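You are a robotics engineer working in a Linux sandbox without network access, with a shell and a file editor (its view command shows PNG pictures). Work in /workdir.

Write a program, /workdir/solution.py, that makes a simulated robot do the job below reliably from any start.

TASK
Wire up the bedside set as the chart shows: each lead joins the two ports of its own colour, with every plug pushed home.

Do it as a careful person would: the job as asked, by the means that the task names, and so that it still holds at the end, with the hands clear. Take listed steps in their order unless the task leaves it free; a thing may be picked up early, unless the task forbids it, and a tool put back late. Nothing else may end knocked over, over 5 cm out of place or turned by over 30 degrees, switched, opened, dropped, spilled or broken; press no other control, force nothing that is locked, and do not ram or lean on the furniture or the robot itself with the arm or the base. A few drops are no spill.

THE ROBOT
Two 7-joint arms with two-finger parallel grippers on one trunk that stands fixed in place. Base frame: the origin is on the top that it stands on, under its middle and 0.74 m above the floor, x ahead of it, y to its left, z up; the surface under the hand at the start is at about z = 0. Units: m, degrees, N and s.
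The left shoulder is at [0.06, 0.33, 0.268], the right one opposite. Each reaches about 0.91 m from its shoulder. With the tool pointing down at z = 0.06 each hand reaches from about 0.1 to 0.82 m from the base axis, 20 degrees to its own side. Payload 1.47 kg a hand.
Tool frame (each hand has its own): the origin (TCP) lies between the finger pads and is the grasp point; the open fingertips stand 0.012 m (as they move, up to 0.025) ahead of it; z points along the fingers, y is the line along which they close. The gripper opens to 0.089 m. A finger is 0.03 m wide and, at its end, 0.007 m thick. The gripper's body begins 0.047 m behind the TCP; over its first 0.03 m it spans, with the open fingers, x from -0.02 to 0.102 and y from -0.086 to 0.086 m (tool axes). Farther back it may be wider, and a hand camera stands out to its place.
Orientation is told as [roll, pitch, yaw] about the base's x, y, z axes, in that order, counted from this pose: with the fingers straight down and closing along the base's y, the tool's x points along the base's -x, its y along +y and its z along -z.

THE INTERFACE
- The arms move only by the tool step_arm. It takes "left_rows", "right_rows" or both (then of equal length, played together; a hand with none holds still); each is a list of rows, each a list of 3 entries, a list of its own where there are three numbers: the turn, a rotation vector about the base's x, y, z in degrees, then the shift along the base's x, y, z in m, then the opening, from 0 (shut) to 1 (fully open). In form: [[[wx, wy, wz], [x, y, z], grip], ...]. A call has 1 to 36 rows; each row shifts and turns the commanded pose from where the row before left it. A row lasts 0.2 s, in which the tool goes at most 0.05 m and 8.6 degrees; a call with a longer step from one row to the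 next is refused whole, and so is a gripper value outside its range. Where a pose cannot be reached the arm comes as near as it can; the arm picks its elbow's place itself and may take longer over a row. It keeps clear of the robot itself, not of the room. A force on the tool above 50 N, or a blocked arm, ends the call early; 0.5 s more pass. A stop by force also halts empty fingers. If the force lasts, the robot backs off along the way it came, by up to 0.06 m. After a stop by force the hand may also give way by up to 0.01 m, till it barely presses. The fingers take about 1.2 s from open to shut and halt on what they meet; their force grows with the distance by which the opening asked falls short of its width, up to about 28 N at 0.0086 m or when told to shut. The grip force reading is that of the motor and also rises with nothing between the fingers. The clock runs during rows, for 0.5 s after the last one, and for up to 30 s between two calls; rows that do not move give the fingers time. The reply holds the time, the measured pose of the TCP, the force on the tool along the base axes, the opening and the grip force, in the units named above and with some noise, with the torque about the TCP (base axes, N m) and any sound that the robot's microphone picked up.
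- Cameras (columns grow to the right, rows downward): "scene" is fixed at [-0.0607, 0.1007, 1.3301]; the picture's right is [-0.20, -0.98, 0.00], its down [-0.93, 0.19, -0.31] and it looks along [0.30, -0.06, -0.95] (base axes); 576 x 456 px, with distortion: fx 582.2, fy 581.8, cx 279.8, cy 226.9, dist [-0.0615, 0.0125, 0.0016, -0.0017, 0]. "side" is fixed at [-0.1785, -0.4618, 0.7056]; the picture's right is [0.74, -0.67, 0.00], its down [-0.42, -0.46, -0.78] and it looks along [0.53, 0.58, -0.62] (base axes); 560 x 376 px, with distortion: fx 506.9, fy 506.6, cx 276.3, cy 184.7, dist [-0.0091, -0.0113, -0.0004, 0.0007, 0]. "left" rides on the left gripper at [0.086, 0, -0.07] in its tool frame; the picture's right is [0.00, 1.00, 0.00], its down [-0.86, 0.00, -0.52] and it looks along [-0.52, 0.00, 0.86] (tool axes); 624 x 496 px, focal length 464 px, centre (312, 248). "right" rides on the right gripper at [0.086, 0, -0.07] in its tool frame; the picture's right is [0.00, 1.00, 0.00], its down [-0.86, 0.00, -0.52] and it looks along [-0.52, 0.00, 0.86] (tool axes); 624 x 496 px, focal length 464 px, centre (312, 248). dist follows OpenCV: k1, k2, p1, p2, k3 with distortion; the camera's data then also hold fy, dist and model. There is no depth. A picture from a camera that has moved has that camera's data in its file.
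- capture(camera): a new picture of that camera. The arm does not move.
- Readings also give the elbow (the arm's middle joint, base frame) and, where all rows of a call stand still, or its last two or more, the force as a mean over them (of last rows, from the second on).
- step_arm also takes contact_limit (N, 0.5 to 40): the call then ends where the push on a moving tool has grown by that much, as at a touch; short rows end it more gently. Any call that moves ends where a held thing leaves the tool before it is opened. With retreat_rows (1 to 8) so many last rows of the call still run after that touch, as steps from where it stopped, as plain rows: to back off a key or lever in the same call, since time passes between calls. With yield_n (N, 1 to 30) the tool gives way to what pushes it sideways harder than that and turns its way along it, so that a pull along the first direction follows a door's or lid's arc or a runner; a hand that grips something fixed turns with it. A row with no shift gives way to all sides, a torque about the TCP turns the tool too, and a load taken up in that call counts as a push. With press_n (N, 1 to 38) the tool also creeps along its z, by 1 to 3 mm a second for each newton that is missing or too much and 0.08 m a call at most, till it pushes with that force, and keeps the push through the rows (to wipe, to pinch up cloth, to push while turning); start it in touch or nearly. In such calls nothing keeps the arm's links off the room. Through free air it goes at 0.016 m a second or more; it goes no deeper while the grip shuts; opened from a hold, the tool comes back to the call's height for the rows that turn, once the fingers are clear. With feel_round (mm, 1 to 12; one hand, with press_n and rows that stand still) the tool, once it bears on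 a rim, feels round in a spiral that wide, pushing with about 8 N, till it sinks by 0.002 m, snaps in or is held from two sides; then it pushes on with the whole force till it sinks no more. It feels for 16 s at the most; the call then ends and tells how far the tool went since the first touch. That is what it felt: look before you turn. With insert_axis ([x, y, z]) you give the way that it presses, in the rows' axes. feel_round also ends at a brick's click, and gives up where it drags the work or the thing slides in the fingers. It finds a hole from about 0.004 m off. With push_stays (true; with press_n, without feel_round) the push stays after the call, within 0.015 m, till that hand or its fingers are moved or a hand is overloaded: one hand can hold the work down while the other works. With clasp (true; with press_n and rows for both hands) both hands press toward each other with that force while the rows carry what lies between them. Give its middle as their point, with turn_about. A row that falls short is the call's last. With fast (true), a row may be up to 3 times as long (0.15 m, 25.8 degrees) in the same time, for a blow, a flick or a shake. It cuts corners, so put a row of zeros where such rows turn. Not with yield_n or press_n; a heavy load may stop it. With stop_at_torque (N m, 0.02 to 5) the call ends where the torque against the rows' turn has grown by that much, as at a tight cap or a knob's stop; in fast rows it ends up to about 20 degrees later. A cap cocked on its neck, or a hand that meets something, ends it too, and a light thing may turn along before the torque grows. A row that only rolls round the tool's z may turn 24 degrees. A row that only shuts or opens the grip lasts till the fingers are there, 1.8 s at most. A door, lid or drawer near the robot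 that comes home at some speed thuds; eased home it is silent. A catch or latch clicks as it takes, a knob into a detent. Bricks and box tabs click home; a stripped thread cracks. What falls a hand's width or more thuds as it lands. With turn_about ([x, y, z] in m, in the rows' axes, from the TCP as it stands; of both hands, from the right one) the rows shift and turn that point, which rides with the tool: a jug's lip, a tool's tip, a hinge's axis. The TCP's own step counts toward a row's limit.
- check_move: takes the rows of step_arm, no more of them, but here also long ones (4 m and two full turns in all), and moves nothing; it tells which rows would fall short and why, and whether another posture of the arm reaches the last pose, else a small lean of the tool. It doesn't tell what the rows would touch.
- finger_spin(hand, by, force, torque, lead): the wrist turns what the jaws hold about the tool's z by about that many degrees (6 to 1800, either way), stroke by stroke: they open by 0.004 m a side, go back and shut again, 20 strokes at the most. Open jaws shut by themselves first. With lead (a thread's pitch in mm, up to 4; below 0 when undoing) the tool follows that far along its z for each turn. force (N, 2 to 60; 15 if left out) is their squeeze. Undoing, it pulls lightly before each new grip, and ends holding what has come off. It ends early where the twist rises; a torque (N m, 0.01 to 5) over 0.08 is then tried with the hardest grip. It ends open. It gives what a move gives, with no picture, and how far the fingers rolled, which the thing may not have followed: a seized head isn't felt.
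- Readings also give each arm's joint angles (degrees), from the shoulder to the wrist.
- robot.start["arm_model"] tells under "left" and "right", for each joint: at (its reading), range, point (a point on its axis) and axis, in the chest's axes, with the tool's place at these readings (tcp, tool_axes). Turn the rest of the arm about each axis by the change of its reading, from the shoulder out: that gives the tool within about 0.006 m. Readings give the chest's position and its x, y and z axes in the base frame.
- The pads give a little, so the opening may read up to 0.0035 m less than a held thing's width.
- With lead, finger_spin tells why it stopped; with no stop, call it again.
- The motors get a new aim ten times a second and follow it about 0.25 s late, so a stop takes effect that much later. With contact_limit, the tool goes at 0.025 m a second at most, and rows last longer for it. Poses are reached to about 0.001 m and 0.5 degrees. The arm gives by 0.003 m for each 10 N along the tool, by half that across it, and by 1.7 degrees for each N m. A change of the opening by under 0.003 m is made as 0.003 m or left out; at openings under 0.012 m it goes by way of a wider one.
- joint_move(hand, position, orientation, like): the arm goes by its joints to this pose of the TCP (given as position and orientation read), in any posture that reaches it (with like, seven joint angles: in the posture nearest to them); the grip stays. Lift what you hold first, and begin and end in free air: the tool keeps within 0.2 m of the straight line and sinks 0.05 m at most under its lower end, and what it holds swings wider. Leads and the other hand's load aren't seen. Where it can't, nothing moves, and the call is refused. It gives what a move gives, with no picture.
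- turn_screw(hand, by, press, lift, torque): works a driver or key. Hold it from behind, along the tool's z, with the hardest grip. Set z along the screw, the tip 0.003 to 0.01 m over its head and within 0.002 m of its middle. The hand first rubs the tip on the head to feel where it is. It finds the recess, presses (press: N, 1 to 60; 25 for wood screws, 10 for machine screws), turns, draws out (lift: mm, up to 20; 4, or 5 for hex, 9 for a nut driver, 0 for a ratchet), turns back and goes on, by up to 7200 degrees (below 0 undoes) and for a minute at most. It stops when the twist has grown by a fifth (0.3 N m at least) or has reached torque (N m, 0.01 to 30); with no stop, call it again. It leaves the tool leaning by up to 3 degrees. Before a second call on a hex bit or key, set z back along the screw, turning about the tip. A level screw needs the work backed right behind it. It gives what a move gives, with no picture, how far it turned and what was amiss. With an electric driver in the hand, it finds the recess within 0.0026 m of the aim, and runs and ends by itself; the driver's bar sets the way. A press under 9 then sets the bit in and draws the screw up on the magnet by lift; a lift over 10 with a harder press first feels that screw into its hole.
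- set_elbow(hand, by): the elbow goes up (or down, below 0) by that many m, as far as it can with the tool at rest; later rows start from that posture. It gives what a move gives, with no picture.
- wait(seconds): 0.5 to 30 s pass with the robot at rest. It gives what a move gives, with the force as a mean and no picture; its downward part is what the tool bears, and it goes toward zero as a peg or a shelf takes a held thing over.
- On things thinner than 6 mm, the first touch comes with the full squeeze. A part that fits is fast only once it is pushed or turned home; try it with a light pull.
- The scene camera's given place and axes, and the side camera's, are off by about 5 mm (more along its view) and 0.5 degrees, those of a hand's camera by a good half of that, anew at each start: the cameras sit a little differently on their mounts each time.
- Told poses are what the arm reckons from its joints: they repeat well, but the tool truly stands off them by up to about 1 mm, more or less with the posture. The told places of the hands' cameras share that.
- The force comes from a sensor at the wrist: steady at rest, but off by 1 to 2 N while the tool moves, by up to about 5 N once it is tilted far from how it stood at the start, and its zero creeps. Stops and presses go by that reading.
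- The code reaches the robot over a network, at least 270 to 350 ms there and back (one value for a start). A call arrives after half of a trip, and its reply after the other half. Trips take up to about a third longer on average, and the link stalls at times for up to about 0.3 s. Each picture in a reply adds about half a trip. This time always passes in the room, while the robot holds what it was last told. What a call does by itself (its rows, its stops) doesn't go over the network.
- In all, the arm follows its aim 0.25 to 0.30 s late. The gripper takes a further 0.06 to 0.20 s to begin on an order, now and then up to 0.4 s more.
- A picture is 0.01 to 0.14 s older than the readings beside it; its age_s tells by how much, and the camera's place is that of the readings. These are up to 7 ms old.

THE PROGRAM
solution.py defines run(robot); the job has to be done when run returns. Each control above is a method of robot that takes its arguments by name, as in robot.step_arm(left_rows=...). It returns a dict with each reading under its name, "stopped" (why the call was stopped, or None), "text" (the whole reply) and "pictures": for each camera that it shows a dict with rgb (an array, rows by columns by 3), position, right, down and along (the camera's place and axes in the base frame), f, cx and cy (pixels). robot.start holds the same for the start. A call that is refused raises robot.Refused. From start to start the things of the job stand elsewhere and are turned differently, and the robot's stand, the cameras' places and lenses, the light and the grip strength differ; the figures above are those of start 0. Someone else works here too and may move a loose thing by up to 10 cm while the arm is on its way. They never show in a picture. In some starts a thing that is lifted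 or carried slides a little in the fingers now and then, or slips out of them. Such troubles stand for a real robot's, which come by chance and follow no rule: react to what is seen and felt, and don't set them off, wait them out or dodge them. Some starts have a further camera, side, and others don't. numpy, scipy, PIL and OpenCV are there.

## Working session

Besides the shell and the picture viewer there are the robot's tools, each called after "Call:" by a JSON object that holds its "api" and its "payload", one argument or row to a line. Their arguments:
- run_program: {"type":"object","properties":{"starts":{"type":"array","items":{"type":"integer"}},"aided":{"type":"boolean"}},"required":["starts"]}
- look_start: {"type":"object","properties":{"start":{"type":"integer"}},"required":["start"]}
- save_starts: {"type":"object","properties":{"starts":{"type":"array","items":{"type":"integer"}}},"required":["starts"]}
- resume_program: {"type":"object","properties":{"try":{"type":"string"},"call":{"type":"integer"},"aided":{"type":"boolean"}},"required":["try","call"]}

Start 0 reads:
t: 0.0
left_position: [0.3765, 0.1094, 0.3433]
left_orientation: [0.0, -0.1, 0.1]
left_ft_force: [0.0, 0.0, 0.0]
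left_wrist_torque: [0.0, 0.0, 0.0]
left_grip_width: 0.0888
left_grasp_force: 0.1
left_joint angles: [50.1, -18.5, -12.6, 116.3, -4.0, 81.8, -141.3]
left_elbow: [0.04, 0.3709, 0.5621]
right_position: [0.3909, -0.2467, 0.2781]
right_orientation: [0.2, 0.0, 0.1]
right_ft_force: [0.0, 0.0, 0.0]
right_wrist_torque: [0.0, 0.0, 0.0]
right_grip_width: 0.0888
right_grasp_force: 0.1
right_joint angles: [74.1, -42.2, -45.5, 132.4, -28.9, 81.2, -138.2]
right_elbow: [0.0503, -0.503, 0.51]
chest position: [-0.0001, -0.0, 0.2679]
chest axes: [[1.0, 0.0004, 0.0], [-0.0004, 1.0, 0.0], [0.0, 0.0, 1.0]]
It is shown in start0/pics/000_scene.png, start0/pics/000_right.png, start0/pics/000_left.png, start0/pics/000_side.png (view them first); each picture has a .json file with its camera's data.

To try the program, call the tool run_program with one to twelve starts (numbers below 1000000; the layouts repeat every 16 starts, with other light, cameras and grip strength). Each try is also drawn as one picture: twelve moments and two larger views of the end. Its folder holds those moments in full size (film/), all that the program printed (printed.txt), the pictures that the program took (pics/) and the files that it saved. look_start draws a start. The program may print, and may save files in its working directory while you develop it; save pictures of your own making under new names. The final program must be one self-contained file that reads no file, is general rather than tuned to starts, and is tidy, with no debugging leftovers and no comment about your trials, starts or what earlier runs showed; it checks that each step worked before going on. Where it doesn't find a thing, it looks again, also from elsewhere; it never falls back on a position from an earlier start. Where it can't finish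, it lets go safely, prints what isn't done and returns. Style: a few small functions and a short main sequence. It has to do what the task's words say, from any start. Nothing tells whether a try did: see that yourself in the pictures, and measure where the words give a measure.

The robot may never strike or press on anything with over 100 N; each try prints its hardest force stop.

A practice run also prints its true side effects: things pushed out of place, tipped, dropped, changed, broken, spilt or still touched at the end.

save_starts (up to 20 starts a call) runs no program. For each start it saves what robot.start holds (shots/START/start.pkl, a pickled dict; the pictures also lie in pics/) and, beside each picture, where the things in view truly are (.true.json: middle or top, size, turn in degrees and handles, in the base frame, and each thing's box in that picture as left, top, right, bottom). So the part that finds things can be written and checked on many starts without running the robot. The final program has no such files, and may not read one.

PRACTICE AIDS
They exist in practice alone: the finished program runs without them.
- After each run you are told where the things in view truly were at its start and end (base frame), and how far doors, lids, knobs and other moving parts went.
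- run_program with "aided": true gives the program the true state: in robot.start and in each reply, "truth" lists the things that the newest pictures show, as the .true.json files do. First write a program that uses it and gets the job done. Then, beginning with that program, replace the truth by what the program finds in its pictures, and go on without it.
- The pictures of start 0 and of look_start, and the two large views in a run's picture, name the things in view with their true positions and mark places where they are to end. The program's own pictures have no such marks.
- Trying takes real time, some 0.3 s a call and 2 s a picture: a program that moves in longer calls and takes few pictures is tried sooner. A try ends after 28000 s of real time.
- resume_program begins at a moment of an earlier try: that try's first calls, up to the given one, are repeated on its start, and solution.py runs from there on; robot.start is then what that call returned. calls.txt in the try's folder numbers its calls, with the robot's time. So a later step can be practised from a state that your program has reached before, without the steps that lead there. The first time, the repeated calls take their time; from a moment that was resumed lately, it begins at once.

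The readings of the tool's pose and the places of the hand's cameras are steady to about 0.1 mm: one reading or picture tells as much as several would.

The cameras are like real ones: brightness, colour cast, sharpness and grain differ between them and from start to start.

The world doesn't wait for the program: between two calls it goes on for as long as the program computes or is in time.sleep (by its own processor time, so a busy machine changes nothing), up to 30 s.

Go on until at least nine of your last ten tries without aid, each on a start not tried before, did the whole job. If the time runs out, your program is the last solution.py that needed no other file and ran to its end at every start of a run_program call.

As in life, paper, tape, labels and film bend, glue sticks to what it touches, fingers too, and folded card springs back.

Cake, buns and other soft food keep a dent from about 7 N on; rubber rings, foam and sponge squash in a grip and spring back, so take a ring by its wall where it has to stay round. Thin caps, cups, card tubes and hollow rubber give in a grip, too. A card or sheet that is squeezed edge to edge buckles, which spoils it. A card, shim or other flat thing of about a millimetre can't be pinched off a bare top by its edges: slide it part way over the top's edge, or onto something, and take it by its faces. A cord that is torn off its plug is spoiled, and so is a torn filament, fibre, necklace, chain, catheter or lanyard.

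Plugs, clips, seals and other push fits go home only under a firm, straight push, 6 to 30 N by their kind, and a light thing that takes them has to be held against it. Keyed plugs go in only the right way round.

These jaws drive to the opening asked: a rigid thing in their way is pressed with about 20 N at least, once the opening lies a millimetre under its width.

```bash
cd /workdir; ls -laR . | head -50; cat start0/pics/*.json; nproc; python3 -c "import cv2, scipy, numpy; print(cv2.__version__, scipy.__version__, numpy.__version__)"
```

```text
.:
total 16
drwxr-xr-x  4 agent agent 4096 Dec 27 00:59 .
drwxr-xr-x 22 root  root  4096 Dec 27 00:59 ..
drwxr-xr-x  2 agent agent 4096 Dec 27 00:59 pics
drwxr-xr-x  3 agent agent 4096 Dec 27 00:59 start0

./pics:
total 8
drwxr-xr-x 2 agent agent 4096 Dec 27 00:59 .
drwxr-xr-x 4 agent agent 4096 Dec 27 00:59 ..

./start0:
total 12
drwxr-xr-x 3 agent agent 4096 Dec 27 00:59 .
drwxr-xr-x 4 agent agent 4096 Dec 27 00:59 ..
drwxr-xr-x 2 agent agent 4096 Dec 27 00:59 pics

./start0/pics:
total 1352
drwxr-xr-x 2 agent agent   4096 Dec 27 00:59 .
drwxr-xr-x 3 agent agent   4096 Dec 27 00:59 ..
-rw-r--r-- 1 agent agent    197 Jan  1  1970 000_left.json
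-rw-r--r-- 1 agent agent 325693 Jan  1  1970 000_left.png
-rw-r--r-- 1 agent agent    195 Jan  1  1970 000_right.json
-rw-r--r-- 1 agent agent 398233 Jan  1  1970 000_right.png
-rw-r--r-- 1 agent agent    279 Jan  1  1970 000_scene.json
-rw-r--r-- 1 agent agent 330129 Jan  1  1970 000_scene.png
-rw-r--r-- 1 agent agent    280 Jan  1  1970 000_side.json
-rw-r--r-- 1 agent agent 297088 Jan  1  1970 000_side.png
{"position": [0.2899, 0.1107, 0.4124], "right": [-0.0008, 1.0, -0.0014], "down": [0.8552, 0.0014, 0.5184], "along": [0.5184, -0.0008, -0.8552], "f": 464.2, "cx": 312.0, "cy": 248.0, "age_s": 0.048}{"position": [0.3048, -0.247, 0.3485], "right": [-0.0017, 1.0, 0.0018], "down": [0.8555, 0.0005, 0.5179], "along": [0.5179, 0.0025, -0.8555], "f": 464.2, "cx": 312.0, "cy": 248.0, "age_s": 0.024}{"position": [-0.0607, 0.1007, 1.3301], "right": [-0.2017, -0.9795, 0.0], "down": [-0.9319, 0.1919, -0.3079], "along": [0.3015, -0.0621, -0.9514], "f": 582.2, "cx": 279.8, "cy": 226.9, "fy": 581.8, "dist": [-0.0615, 0.0125, 0.0016, -0.0017, 0], "model": "radial", "age_s": 0.072}{"position": [-0.1785, -0.4618, 0.7056], "right": [0.7382, -0.6746, 0.0], "down": [-0.4181, -0.4575, -0.7848], "along": [0.5294, 0.5793, -0.6198], "f": 506.9, "cx": 276.3, "cy": 184.7, "fy": 506.6, "dist": [-0.0091, -0.0113, -0.0004, 0.0007, 0], "model": "radial", "age_s": 0.083}2
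4.12.0 1.16.1 2.3.5
```

View /workdir/start0/pics/000_scene.png

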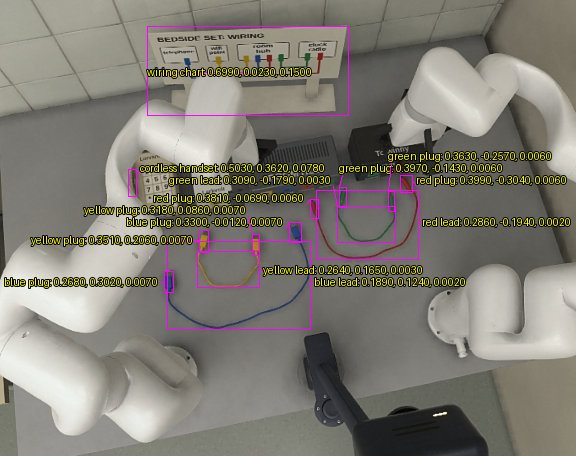

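View /workdir/start0/pics/000_right.png

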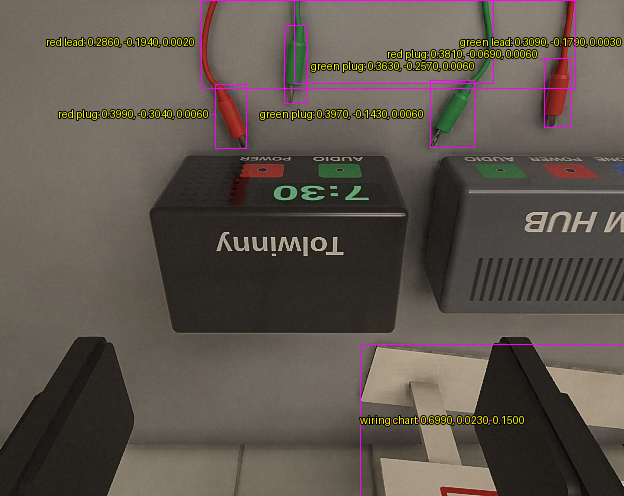

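View /workdir/start0/pics/000_left.png

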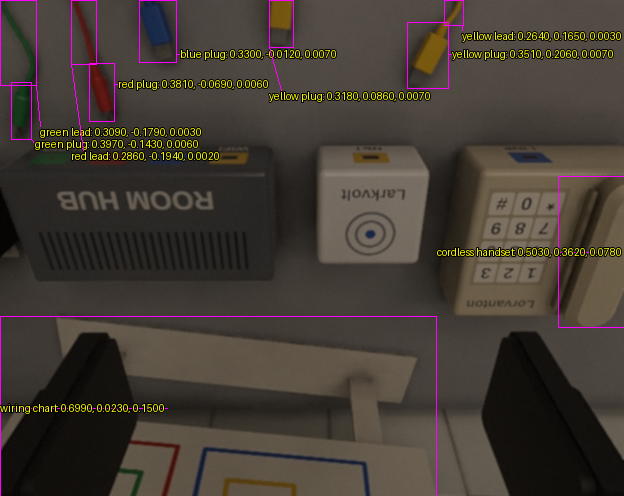

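View /workdir/start0/pics/000_side.png

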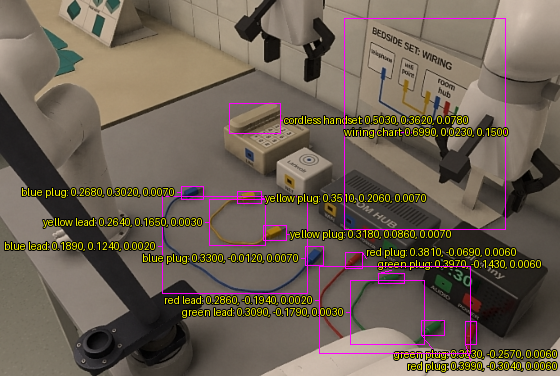

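Call:
{"api": "save_starts", "payload": {
  "starts": [0,1,2,3,4,5,6,7,8,9,10,11,12,13,14,15]
}}

```text
shots/0: start.pkl, pics/000_scene.true.json, pics/000_right.true.json, pics/000_left.true.json, pics/000_side.true.json
shots/1: start.pkl, pics/000_scene.true.json, pics/000_right.true.json, pics/000_left.true.json, pics/000_side.true.json
shots/2: start.pkl, pics/000_scene.true.json, pics/000_right.true.json, pics/000_left.true.json, pics/000_side.true.json
shots/3: start.pkl, pics/000_scene.true.json, pics/000_right.true.json, pics/000_left.true.json, pics/000_side.true.json
shots/4: start.pkl, pics/000_scene.true.json, pics/000_right.true.json, pics/000_left.true.json, pics/000_side.true.json
shots/5: start.pkl, pics/000_scene.true.json, pics/000_right.true.json, pics/000_left.true.json, pics/000_side.true.json
shots/6: start.pkl, pics/000_scene.true.json, pics/000_right.true.json, pics/000_left.true.json, pics/000_side.true.json
shots/7: start.pkl, pics/000_scene.true.json, pics/000_right.true.json, pics/000_left.true.json, pics/000_side.true.json
shots/8: start.pkl, pics/000_scene.true.json, pics/000_right.true.json, pics/000_left.true.json, pics/000_side.true.json
shots/9: start.pkl, pics/000_scene.true.json, pics/000_right.true.json, pics/000_left.true.json, pics/000_side.true.json
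shots/10: start.pkl, pics/000_scene.true.json, pics/000_right.true.json, pics/000_left.true.json, pics/000_side.true.json
shots/11: start.pkl, pics/000_scene.true.json, pics/000_right.true.json, pics/000_left.true.json, pics/000_side.true.json
shots/12: start.pkl, pics/000_scene.true.json, pics/000_right.true.json, pics/000_left.true.json, pics/000_side.true.json
shots/13: start.pkl, pics/000_scene.true.json, pics/000_right.true.json, pics/000_left.true.json, pics/000_side.true.json
shots/14: start.pkl, pics/000_scene.true.json, pics/000_right.true.json, pics/000_left.true.json, pics/000_side.true.json
shots/15: start.pkl, pics/000_scene.true.json, pics/000_right.true.json, pics/000_left.true.json, pics/000_side.true.json
```

```bash
cd /workdir; ls shots/0 shots/0/pics; cat shots/0/pics/000_scene.true.json; echo; python3 -c "
import pickle
d=pickle.load(open('shots/0/start.pkl','rb'))
for k,v in d.items():
    if k=='pictures':
        for c,p in v.items(): print(c,{a:(b if a!='rgb' else b.shape) for a,b in p.items()})
    else: print(k,repr(v))
"
```

```text
shots/0:
pics
start.pkl

shots/0/pics:
000_left.json
000_left.png
000_left.true.json
000_right.json
000_right.png
000_right.true.json
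000_scene.json
000_scene.png
000_scene.true.json
000_side.json
000_side.png
000_side.true.json
{"time_s": 0.0, "things": [{"name": "blue lead", "centre": [0.189, 0.124, 0.002], "corners": [[0.166, 0.257, 0.002], [0.213, -0.017, 0.002], [0.307, -0.017, 0.007], [0.241, 0.306, 0.006]], "top_z": 0.007, "box": [167, 241, 310, 329]}, {"name": "blue plug", "centre": [0.268, 0.302, 0.007], "size": [0.016, 0.014, 0.051], "yaw": -93.0, "tilt": 90, "foot_top_z": [0.0, 0.014], "box": [164, 271, 173, 292]}, {"name": "blue plug", "centre": [0.33, -0.012, 0.007], "size": [0.016, 0.014, 0.051], "yaw": -79.0, "tilt": 90, "foot_top_z": [0.0, 0.014], "box": [289, 222, 301, 242]}, {"name": "yellow lead", "centre": [0.264, 0.165, 0.003], "corners": [[0.236, 0.128, 0.002], [0.295, 0.089, 0.007], [0.329, 0.215, 0.007], [0.25, 0.208, 0.002]], "top_z": 0.007, "box": [197, 251, 259, 287]}, {"name": "yellow plug", "centre": [0.351, 0.206, 0.007], "size": [0.016, 0.014, 0.051], "yaw": -113.0, "tilt": 90, "foot_top_z": [0.0, 0.014], "box": [199, 230, 208, 252]}, {"name": "yellow plug", "centre": [0.318, 0.086, 0.007], "size": [0.016, 0.014, 0.051], "yaw": -97.0, "tilt": 90, "foot_top_z": [0.0, 0.014], "box": [252, 234, 259, 255]}, {"name": "green lead", "centre": [0.309, -0.179, 0.003], "corners": [[0.279, -0.208, 0.002], [0.339, -0.253, 0.006], [0.375, -0.133, 0.006], [0.295, -0.139, 0.002]], "top_z": 0.006, "box": [337, 206, 395, 242]}, {"name": "green plug", "centre": [0.397, -0.143, 0.006], "size": [0.012, 0.012, 0.052], "yaw": -115.0, "tilt": 90, "foot_top_z": [0.0, 0.013], "box": [339, 187, 346, 207]}, {"name": "green plug", "centre": [0.363, -0.257, 0.006], "size": [0.012, 0.012, 0.052], "yaw": -99.0, "tilt": 90, "foot_top_z": [0.0, 0.013], "box": [388, 191, 394, 211]}, {"name": "red lead", "centre":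 [0.286, -0.194, 0.002], "corners": [[0.259, -0.098, 0.002], [0.276, -0.28, 0.002], [0.375, -0.314, 0.005], [0.36, -0.07, 0.006]], "top_z": 0.006, "box": [316, 190, 418, 259]}, {"name": "red plug", "centre": [0.381, -0.069, 0.006], "size": [0.012, 0.012, 0.048], "yaw": -86.0, "tilt": 90, "foot_top_z": [0.0, 0.012], "box": [310, 199, 318, 218]}, {"name": "red plug", "centre": [0.399, -0.304, 0.006], "size": [0.012, 0.012, 0.048], "yaw": -72.0, "tilt": 90, "foot_top_z": [0.0, 0.013], "box": [400, 175, 412, 192]}, {"name": "cordless handset", "centre": [0.503, 0.362, 0.078], "size": [0.044, 0.144, 0.024], "yaw": -90.0, "tilt": 0, "foot_top_z": [0.066, 0.09], "box": [128, 169, 136, 196]}, {"name": "wiring chart", "centre": [0.699, 0.023, 0.15], "size": [0.42, 0.08, 0.3], "yaw": -99.0, "tilt": 0, "foot_top_z": [0.0, 0.3], "box": [147, 26, 348, 115]}]}
stopped None
text 't: 0.0\nleft_position: [0.3765, 0.1094, 0.3433]\nleft_orientation: [0.0, -0.1, 0.1]\nleft_ft_force: [0.0, 0.0, 0.0]\nleft_wrist_torque: [0.0, 0.0, 0.0]\nleft_grip_width: 0.0888\nleft_grasp_force: 0.1\nleft_joint angles: [50.1, -18.5, -12.6, 116.3, -4.0, 81.8, -141.3]\nleft_elbow: [0.04, 0.3709, 0.5621]\nright_position: [0.3909, -0.2467, 0.2781]\nright_orientation: [0.2, 0.0, 0.1]\nright_ft_force: [0.0, 0.0, 0.0]\nright_wrist_torque: [0.0, 0.0, 0.0]\nright_grip_width: 0.0888\nright_grasp_force: 0.1\nright_joint angles: [74.1, -42.2, -45.5, 132.4, -28.9, 81.2, -138.2]\nright_elbow: [0.0503, -0.503, 0.51]\nchest position: [-0.0001, -0.0, 0.2679]\nchest axes: [[1.0, 0.0004, 0.0], [-0.0004, 1.0, 0.0], [0.0, 0.0, 1.0]]'
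t 0.0
left_position [0.3765, 0.1094, 0.3433]
left_orientation [0.0, -0.1, 0.1]
left_ft_force [0.0, 0.0, 0.0]
left_wrist_torque [0.0, 0.0, 0.0]
left_grip_width 0.0888
left_grasp_force 0.1
left_joint angles [50.1, -18.5, -12.6, 116.3, -4.0, 81.8, -141.3]
left_elbow [0.04, 0.3709, 0.5621]
right_position [0.3909, -0.2467, 0.2781]
right_orientation [0.2, 0.0, 0.1]
right_ft_force [0.0, 0.0, 0.0]
right_wrist_torque [0.0, 0.0, 0.0]
right_grip_width 0.0888
right_grasp_force 0.1
right_joint angles [74.1, -42.2, -45.5, 132.4, -28.9, 81.2, -138.2]
right_elbow [0.0503, -0.503, 0.51]
chest position [-0.0001, -0.0, 0.2679]
chest axes [[1.0, 0.0004, 0.0], [-0.0004, 1.0, 0.0], [0.0, 0.0, 1.0]]
scene {'position': array([-0.0607,  0.1007,  1.3301]), 'right': array([-0.2017, -0.9795,  0.    ]), 'down': array([-0.9319,  0.1919, -0.3079]), 'along': array([ 0.3015, -0.0621, -0.9514]), 'f': 582.2, 'cx': 279.8, 'cy': 226.9, 'fy': 581.8, 'dist': array([-0.0615,  0.0125,  0.0016, -0.0017,  0.    ]), 'model': 'radial', 'age_s': 0.072, 'rgb': (456, 576, 3)}
right {'position': array([ 0.3048, -0.247 ,  0.3485]), 'right': array([-0.0017,  1.    ,  0.0018]), 'down': array([8.555e-01, 5.000e-04, 5.179e-01]), 'along': array([ 0.5179,  0.0025, -0.8555]), 'f': 464.2, 'cx': 312.0, 'cy': 248.0, 'age_s': 0.024, 'rgb': (496, 624, 3)}
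left {'position': array([0.2899, 0.1107, 0.4124]), 'right': array([-8.0e-04,  1.0e+00, -1.4e-03]), 'down': array([0.8552, 0.0014, 0.5184]), 'along': array([ 5.184e-01, -8.000e-04, -8.552e-01]), 'f': 464.2, 'cx': 312.0, 'cy': 248.0, 'age_s': 0.048, 'rgb': (496, 624, 3)}
side {'position': array([-0.1785, -0.4618,  0.7056]), 'right': array([ 0.7382, -0.6746,  0.    ]), 'down': array([-0.4181, -0.4575, -0.7848]), 'along': array([ 0.5294,  0.5793, -0.6198]), 'f': 506.9, 'cx': 276.3, 'cy': 184.7, 'fy': 506.6, 'dist': array([-0.0091, -0.0113, -0.0004,  0.0007,  0.    ]), 'model': 'radial', 'age_s': 0.083, 'rgb': (376, 560, 3)}
arm_model {'left': {'at': [50.09, -18.49, -12.61, 116.27, -4.03, 81.77, -141.29], 'range': [[-175.0, 175.0], [-116.0, 118.0], [-175.0, 175.0], [-3.0, 181.0], [-175.0, 175.0], [-95.0, 178.0], [-175.0, 175.0]], 'point': [[0.06, 0.33, 0.0], [0.06, 0.33, 0.0], [0.0004, 0.4013, 0.2779], [0.0404, 0.3713, 0.2942], [0.317, 0.1569, 0.322], [0.317, 0.1569, 0.322], [0.3764, 0.1093, 0.2251]], 'axis': [[0.0, 0.0, -1.0], [0.767, 0.6416, 0.0], [0.2034, -0.2432, -0.9484], [0.6156, 0.785, -0.0692], [-0.7728, 0.6186, 0.1422], [0.625, 0.7807, 0.0004], [-0.001, 0.0003, 1.0]], 'slides': [False, False, False, False, False, False, False], 'tcp': [0.3766, 0.1093, 0.0753], 'tool_axes': [[-1.0, -0.0006, -0.001], [-0.0006, 1.0, -0.0003], [0.001, -0.0003, -1.0]]}, 'right': {'at': [74.14, -42.22, -45.51, 132.38, -28.91, 81.17, -138.17], 'range': [[-175.0, 175.0], [-116.0, 118.0], [-175.0, 175.0], [-3.0, 181.0], [-175.0, 175.0], [-95.0, 178.0], [-175.0, 175.0]], 'point': [[0.06, -0.33, 0.0], [0.06, -0.33, 0.0], [0.0062, -0.5194, 0.217], [0.0497, -0.5034, 0.2418], [0.3343, -0.2983, 0.2569], [0.3343, -0.2983, 0.2569], [0.3909, -0.2473, 0.1601]], 'axis': [[0.0, 0.0, 1.0], [-0.9619, 0.2732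, 0.0], [-0.1836, -0.6464, 0.7406], [-0.5298, 0.6997, 0.4793], [0.7354, 0.6605, -0.1514], [-0.668, 0.7442, 0.0017], [0.0005, 0.0027, -1.0]], 'slides': [False, False, False, False, False, False, False], 'tcp': [0.391, -0.2468, 0.0103], 'tool_axes': [[-1.0, -0.0015, -0.0005], [-0.0015, 1.0, 0.0027], [0.0005, 0.0027, -1.0]]}}
```

```bash
cd /workdir; mkdir -p v; python3 -c "
import pickle, numpy as np, cv2
for g in range(4):
    ims=[]
    for s in range(4*g,4*g+4):
        d=pickle.load(open(f'shots/{s}/start.pkl','rb'))
        im=d['pictures']['scene']['rgb'][:,:,::-1].copy()
        print(s, im.shape, list(d['pictures']), d['left_position'], d['right_position'], d['pictures']['scene']['position'], d['pictures']['scene']['f'], d['pictures']['left']['rgb'].shape, d['pictures']['left']['f'],d['chest position'])
        im=cv2.resize(im,(768,608),interpolation=cv2.INTER_CUBIC)
        cv2.putText(im,str(s),(10,30),0,1,(0,0,255),2)
        ims.append(im)
    cv2.imwrite(f'v/scene{g}.png',np.vstack([np.hstack(ims[:2]),np.hstack(ims[2:])]))
"
```

```text
0 (456, 576, 3) ['scene', 'right', 'left', 'side'] [0.3765, 0.1094, 0.3433] [0.3909, -0.2467, 0.2781] [-0.0607  0.1007  1.3301] 582.2 (496, 624, 3) 464.2 [-0.0001, -0.0, 0.2679]
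1 (456, 576, 3) ['scene', 'right', 'left', 'side'] [0.4428, 0.1356, 0.2699] [0.4181, -0.1982, 0.2992] [0.1922 0.0646 1.0238] 422.2 (496, 624, 3) 464.2 [0.0001, -0.0, 0.2679]
2 (456, 576, 3) ['scene', 'right', 'left', 'side'] [0.3699, 0.1282, 0.3236] [0.4169, -0.2006, 0.3122] [-0.0343 -0.4395  0.8918] 580.1 (496, 624, 3) 464.2 [0.0001, 0.0, 0.2681]
3 (456, 576, 3) ['scene', 'right', 'left', 'side'] [0.3723, 0.1233, 0.3379] [0.412, -0.2111, 0.2933] [-0.2054 -0.4058  0.7113] 580.0 (496, 624, 3) 464.2 [0.0, -0.0001, 0.268]
4 (456, 576, 3) ['scene', 'right', 'left', 'side'] [0.3786, 0.0996, 0.2903] [0.4265, -0.182, 0.2858] [0.0845 0.7053 0.702 ] 582.2 (496, 624, 3) 464.2 [-0.0001, -0.0001, 0.2681]
5 (456, 576, 3) ['scene', 'right', 'left', 'side'] [0.3592, 0.1578, 0.3608] [0.3582, -0.1579, 0.3264] [0.1688 0.8237 0.3602] 544.5 (496, 624, 3) 464.2 [0.0, 0.0001, 0.2678]
6 (456, 576, 3) ['scene', 'right', 'left', 'side'] [0.3804, 0.0936, 0.3403] [0.4141, -0.2079, 0.3073] [0.053  0.7587 0.333 ] 580.1 (496, 624, 3) 464.2 [0.0001, 0.0001, 0.2681]
7 (456, 576, 3) ['scene', 'right', 'left', 'side'] [0.4558, 0.0798, 0.2723] [0.3426, -0.3111, 0.3403] [ 0.0208 -0.2401  0.9762] 564.7 (496, 624, 3) 464.2 [0.0001, 0.0002, 0.2679]
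8 (456, 576, 3) ['scene', 'right', 'left', 'side'] [0.4481, 0.1158, 0.285] [0.3547, -0.1655, 0.3707] [-0.0257  0.074   0.9871] 430.9 (496, 624, 3) 464.2 [0.0001, -0.0001, 0.2681]
9 (456, 576, 3) ['scene', 'right', 'left', 'side'] [0.4426, 0.1354, 0.2733] [0.3494, -0.1758, 0.3384] [-0.0185  0.7876  0.379 ] 582.2 (496, 624, 3) 464.2 [-0.0001, 0.0001, 0.268]
10 (456, 576, 3) ['scene', 'right', 'left', 'side'] [0.3745, 0.2725, 0.3334] [0.3793, -0.098, 0.33] [0.0065 0.8321 0.4535] 582.2 (496, 624, 3) 464.2 [0.0001, 0.0, 0.268]
11 (456, 576, 3) ['scene', 'right', 'left', 'side'] [0.4337, 0.2862, 0.2741] [0.4591, -0.0576, 0.3441] [0.1386 0.1315 1.0386] 494.3 (496, 624, 3) 464.2 [-0.0, -0.0002, 0.2681]
12 (456, 576, 3) ['scene', 'right', 'left', 'side'] [0.3795, 0.0969, 0.344] [0.3395, -0.1952, 0.3727] [0.1464 0.7205 0.6809] 553.3 (496, 624, 3) 464.2 [0.0, 0.0, 0.2679]
13 (456, 576, 3) ['scene', 'right', 'left', 'side'] [0.3764, 0.1101, 0.3434] [0.3496, -0.1764, 0.3663] [0.1569 0.5704 0.7969] 582.2 (496, 624, 3) 464.2 [-0.0, 0.0001, 0.268]
14 (456, 576, 3) ['scene', 'right', 'left', 'side'] [0.4505, 0.1073, 0.2659] [0.4216, -0.1919, 0.2735] [0.1038 0.7792 0.4017] 566.5 (496, 624, 3) 464.2 [-0.0, -0.0001, 0.268]
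15 (456, 576, 3) ['scene', 'right', 'left', 'side'] [0.3594, 0.1544, 0.3596] [0.348, -0.1784, 0.3292] [0.1304 0.7645 0.4217] 520.7 (496, 624, 3) 464.2 [0.0, 0.0001, 0.268]
```

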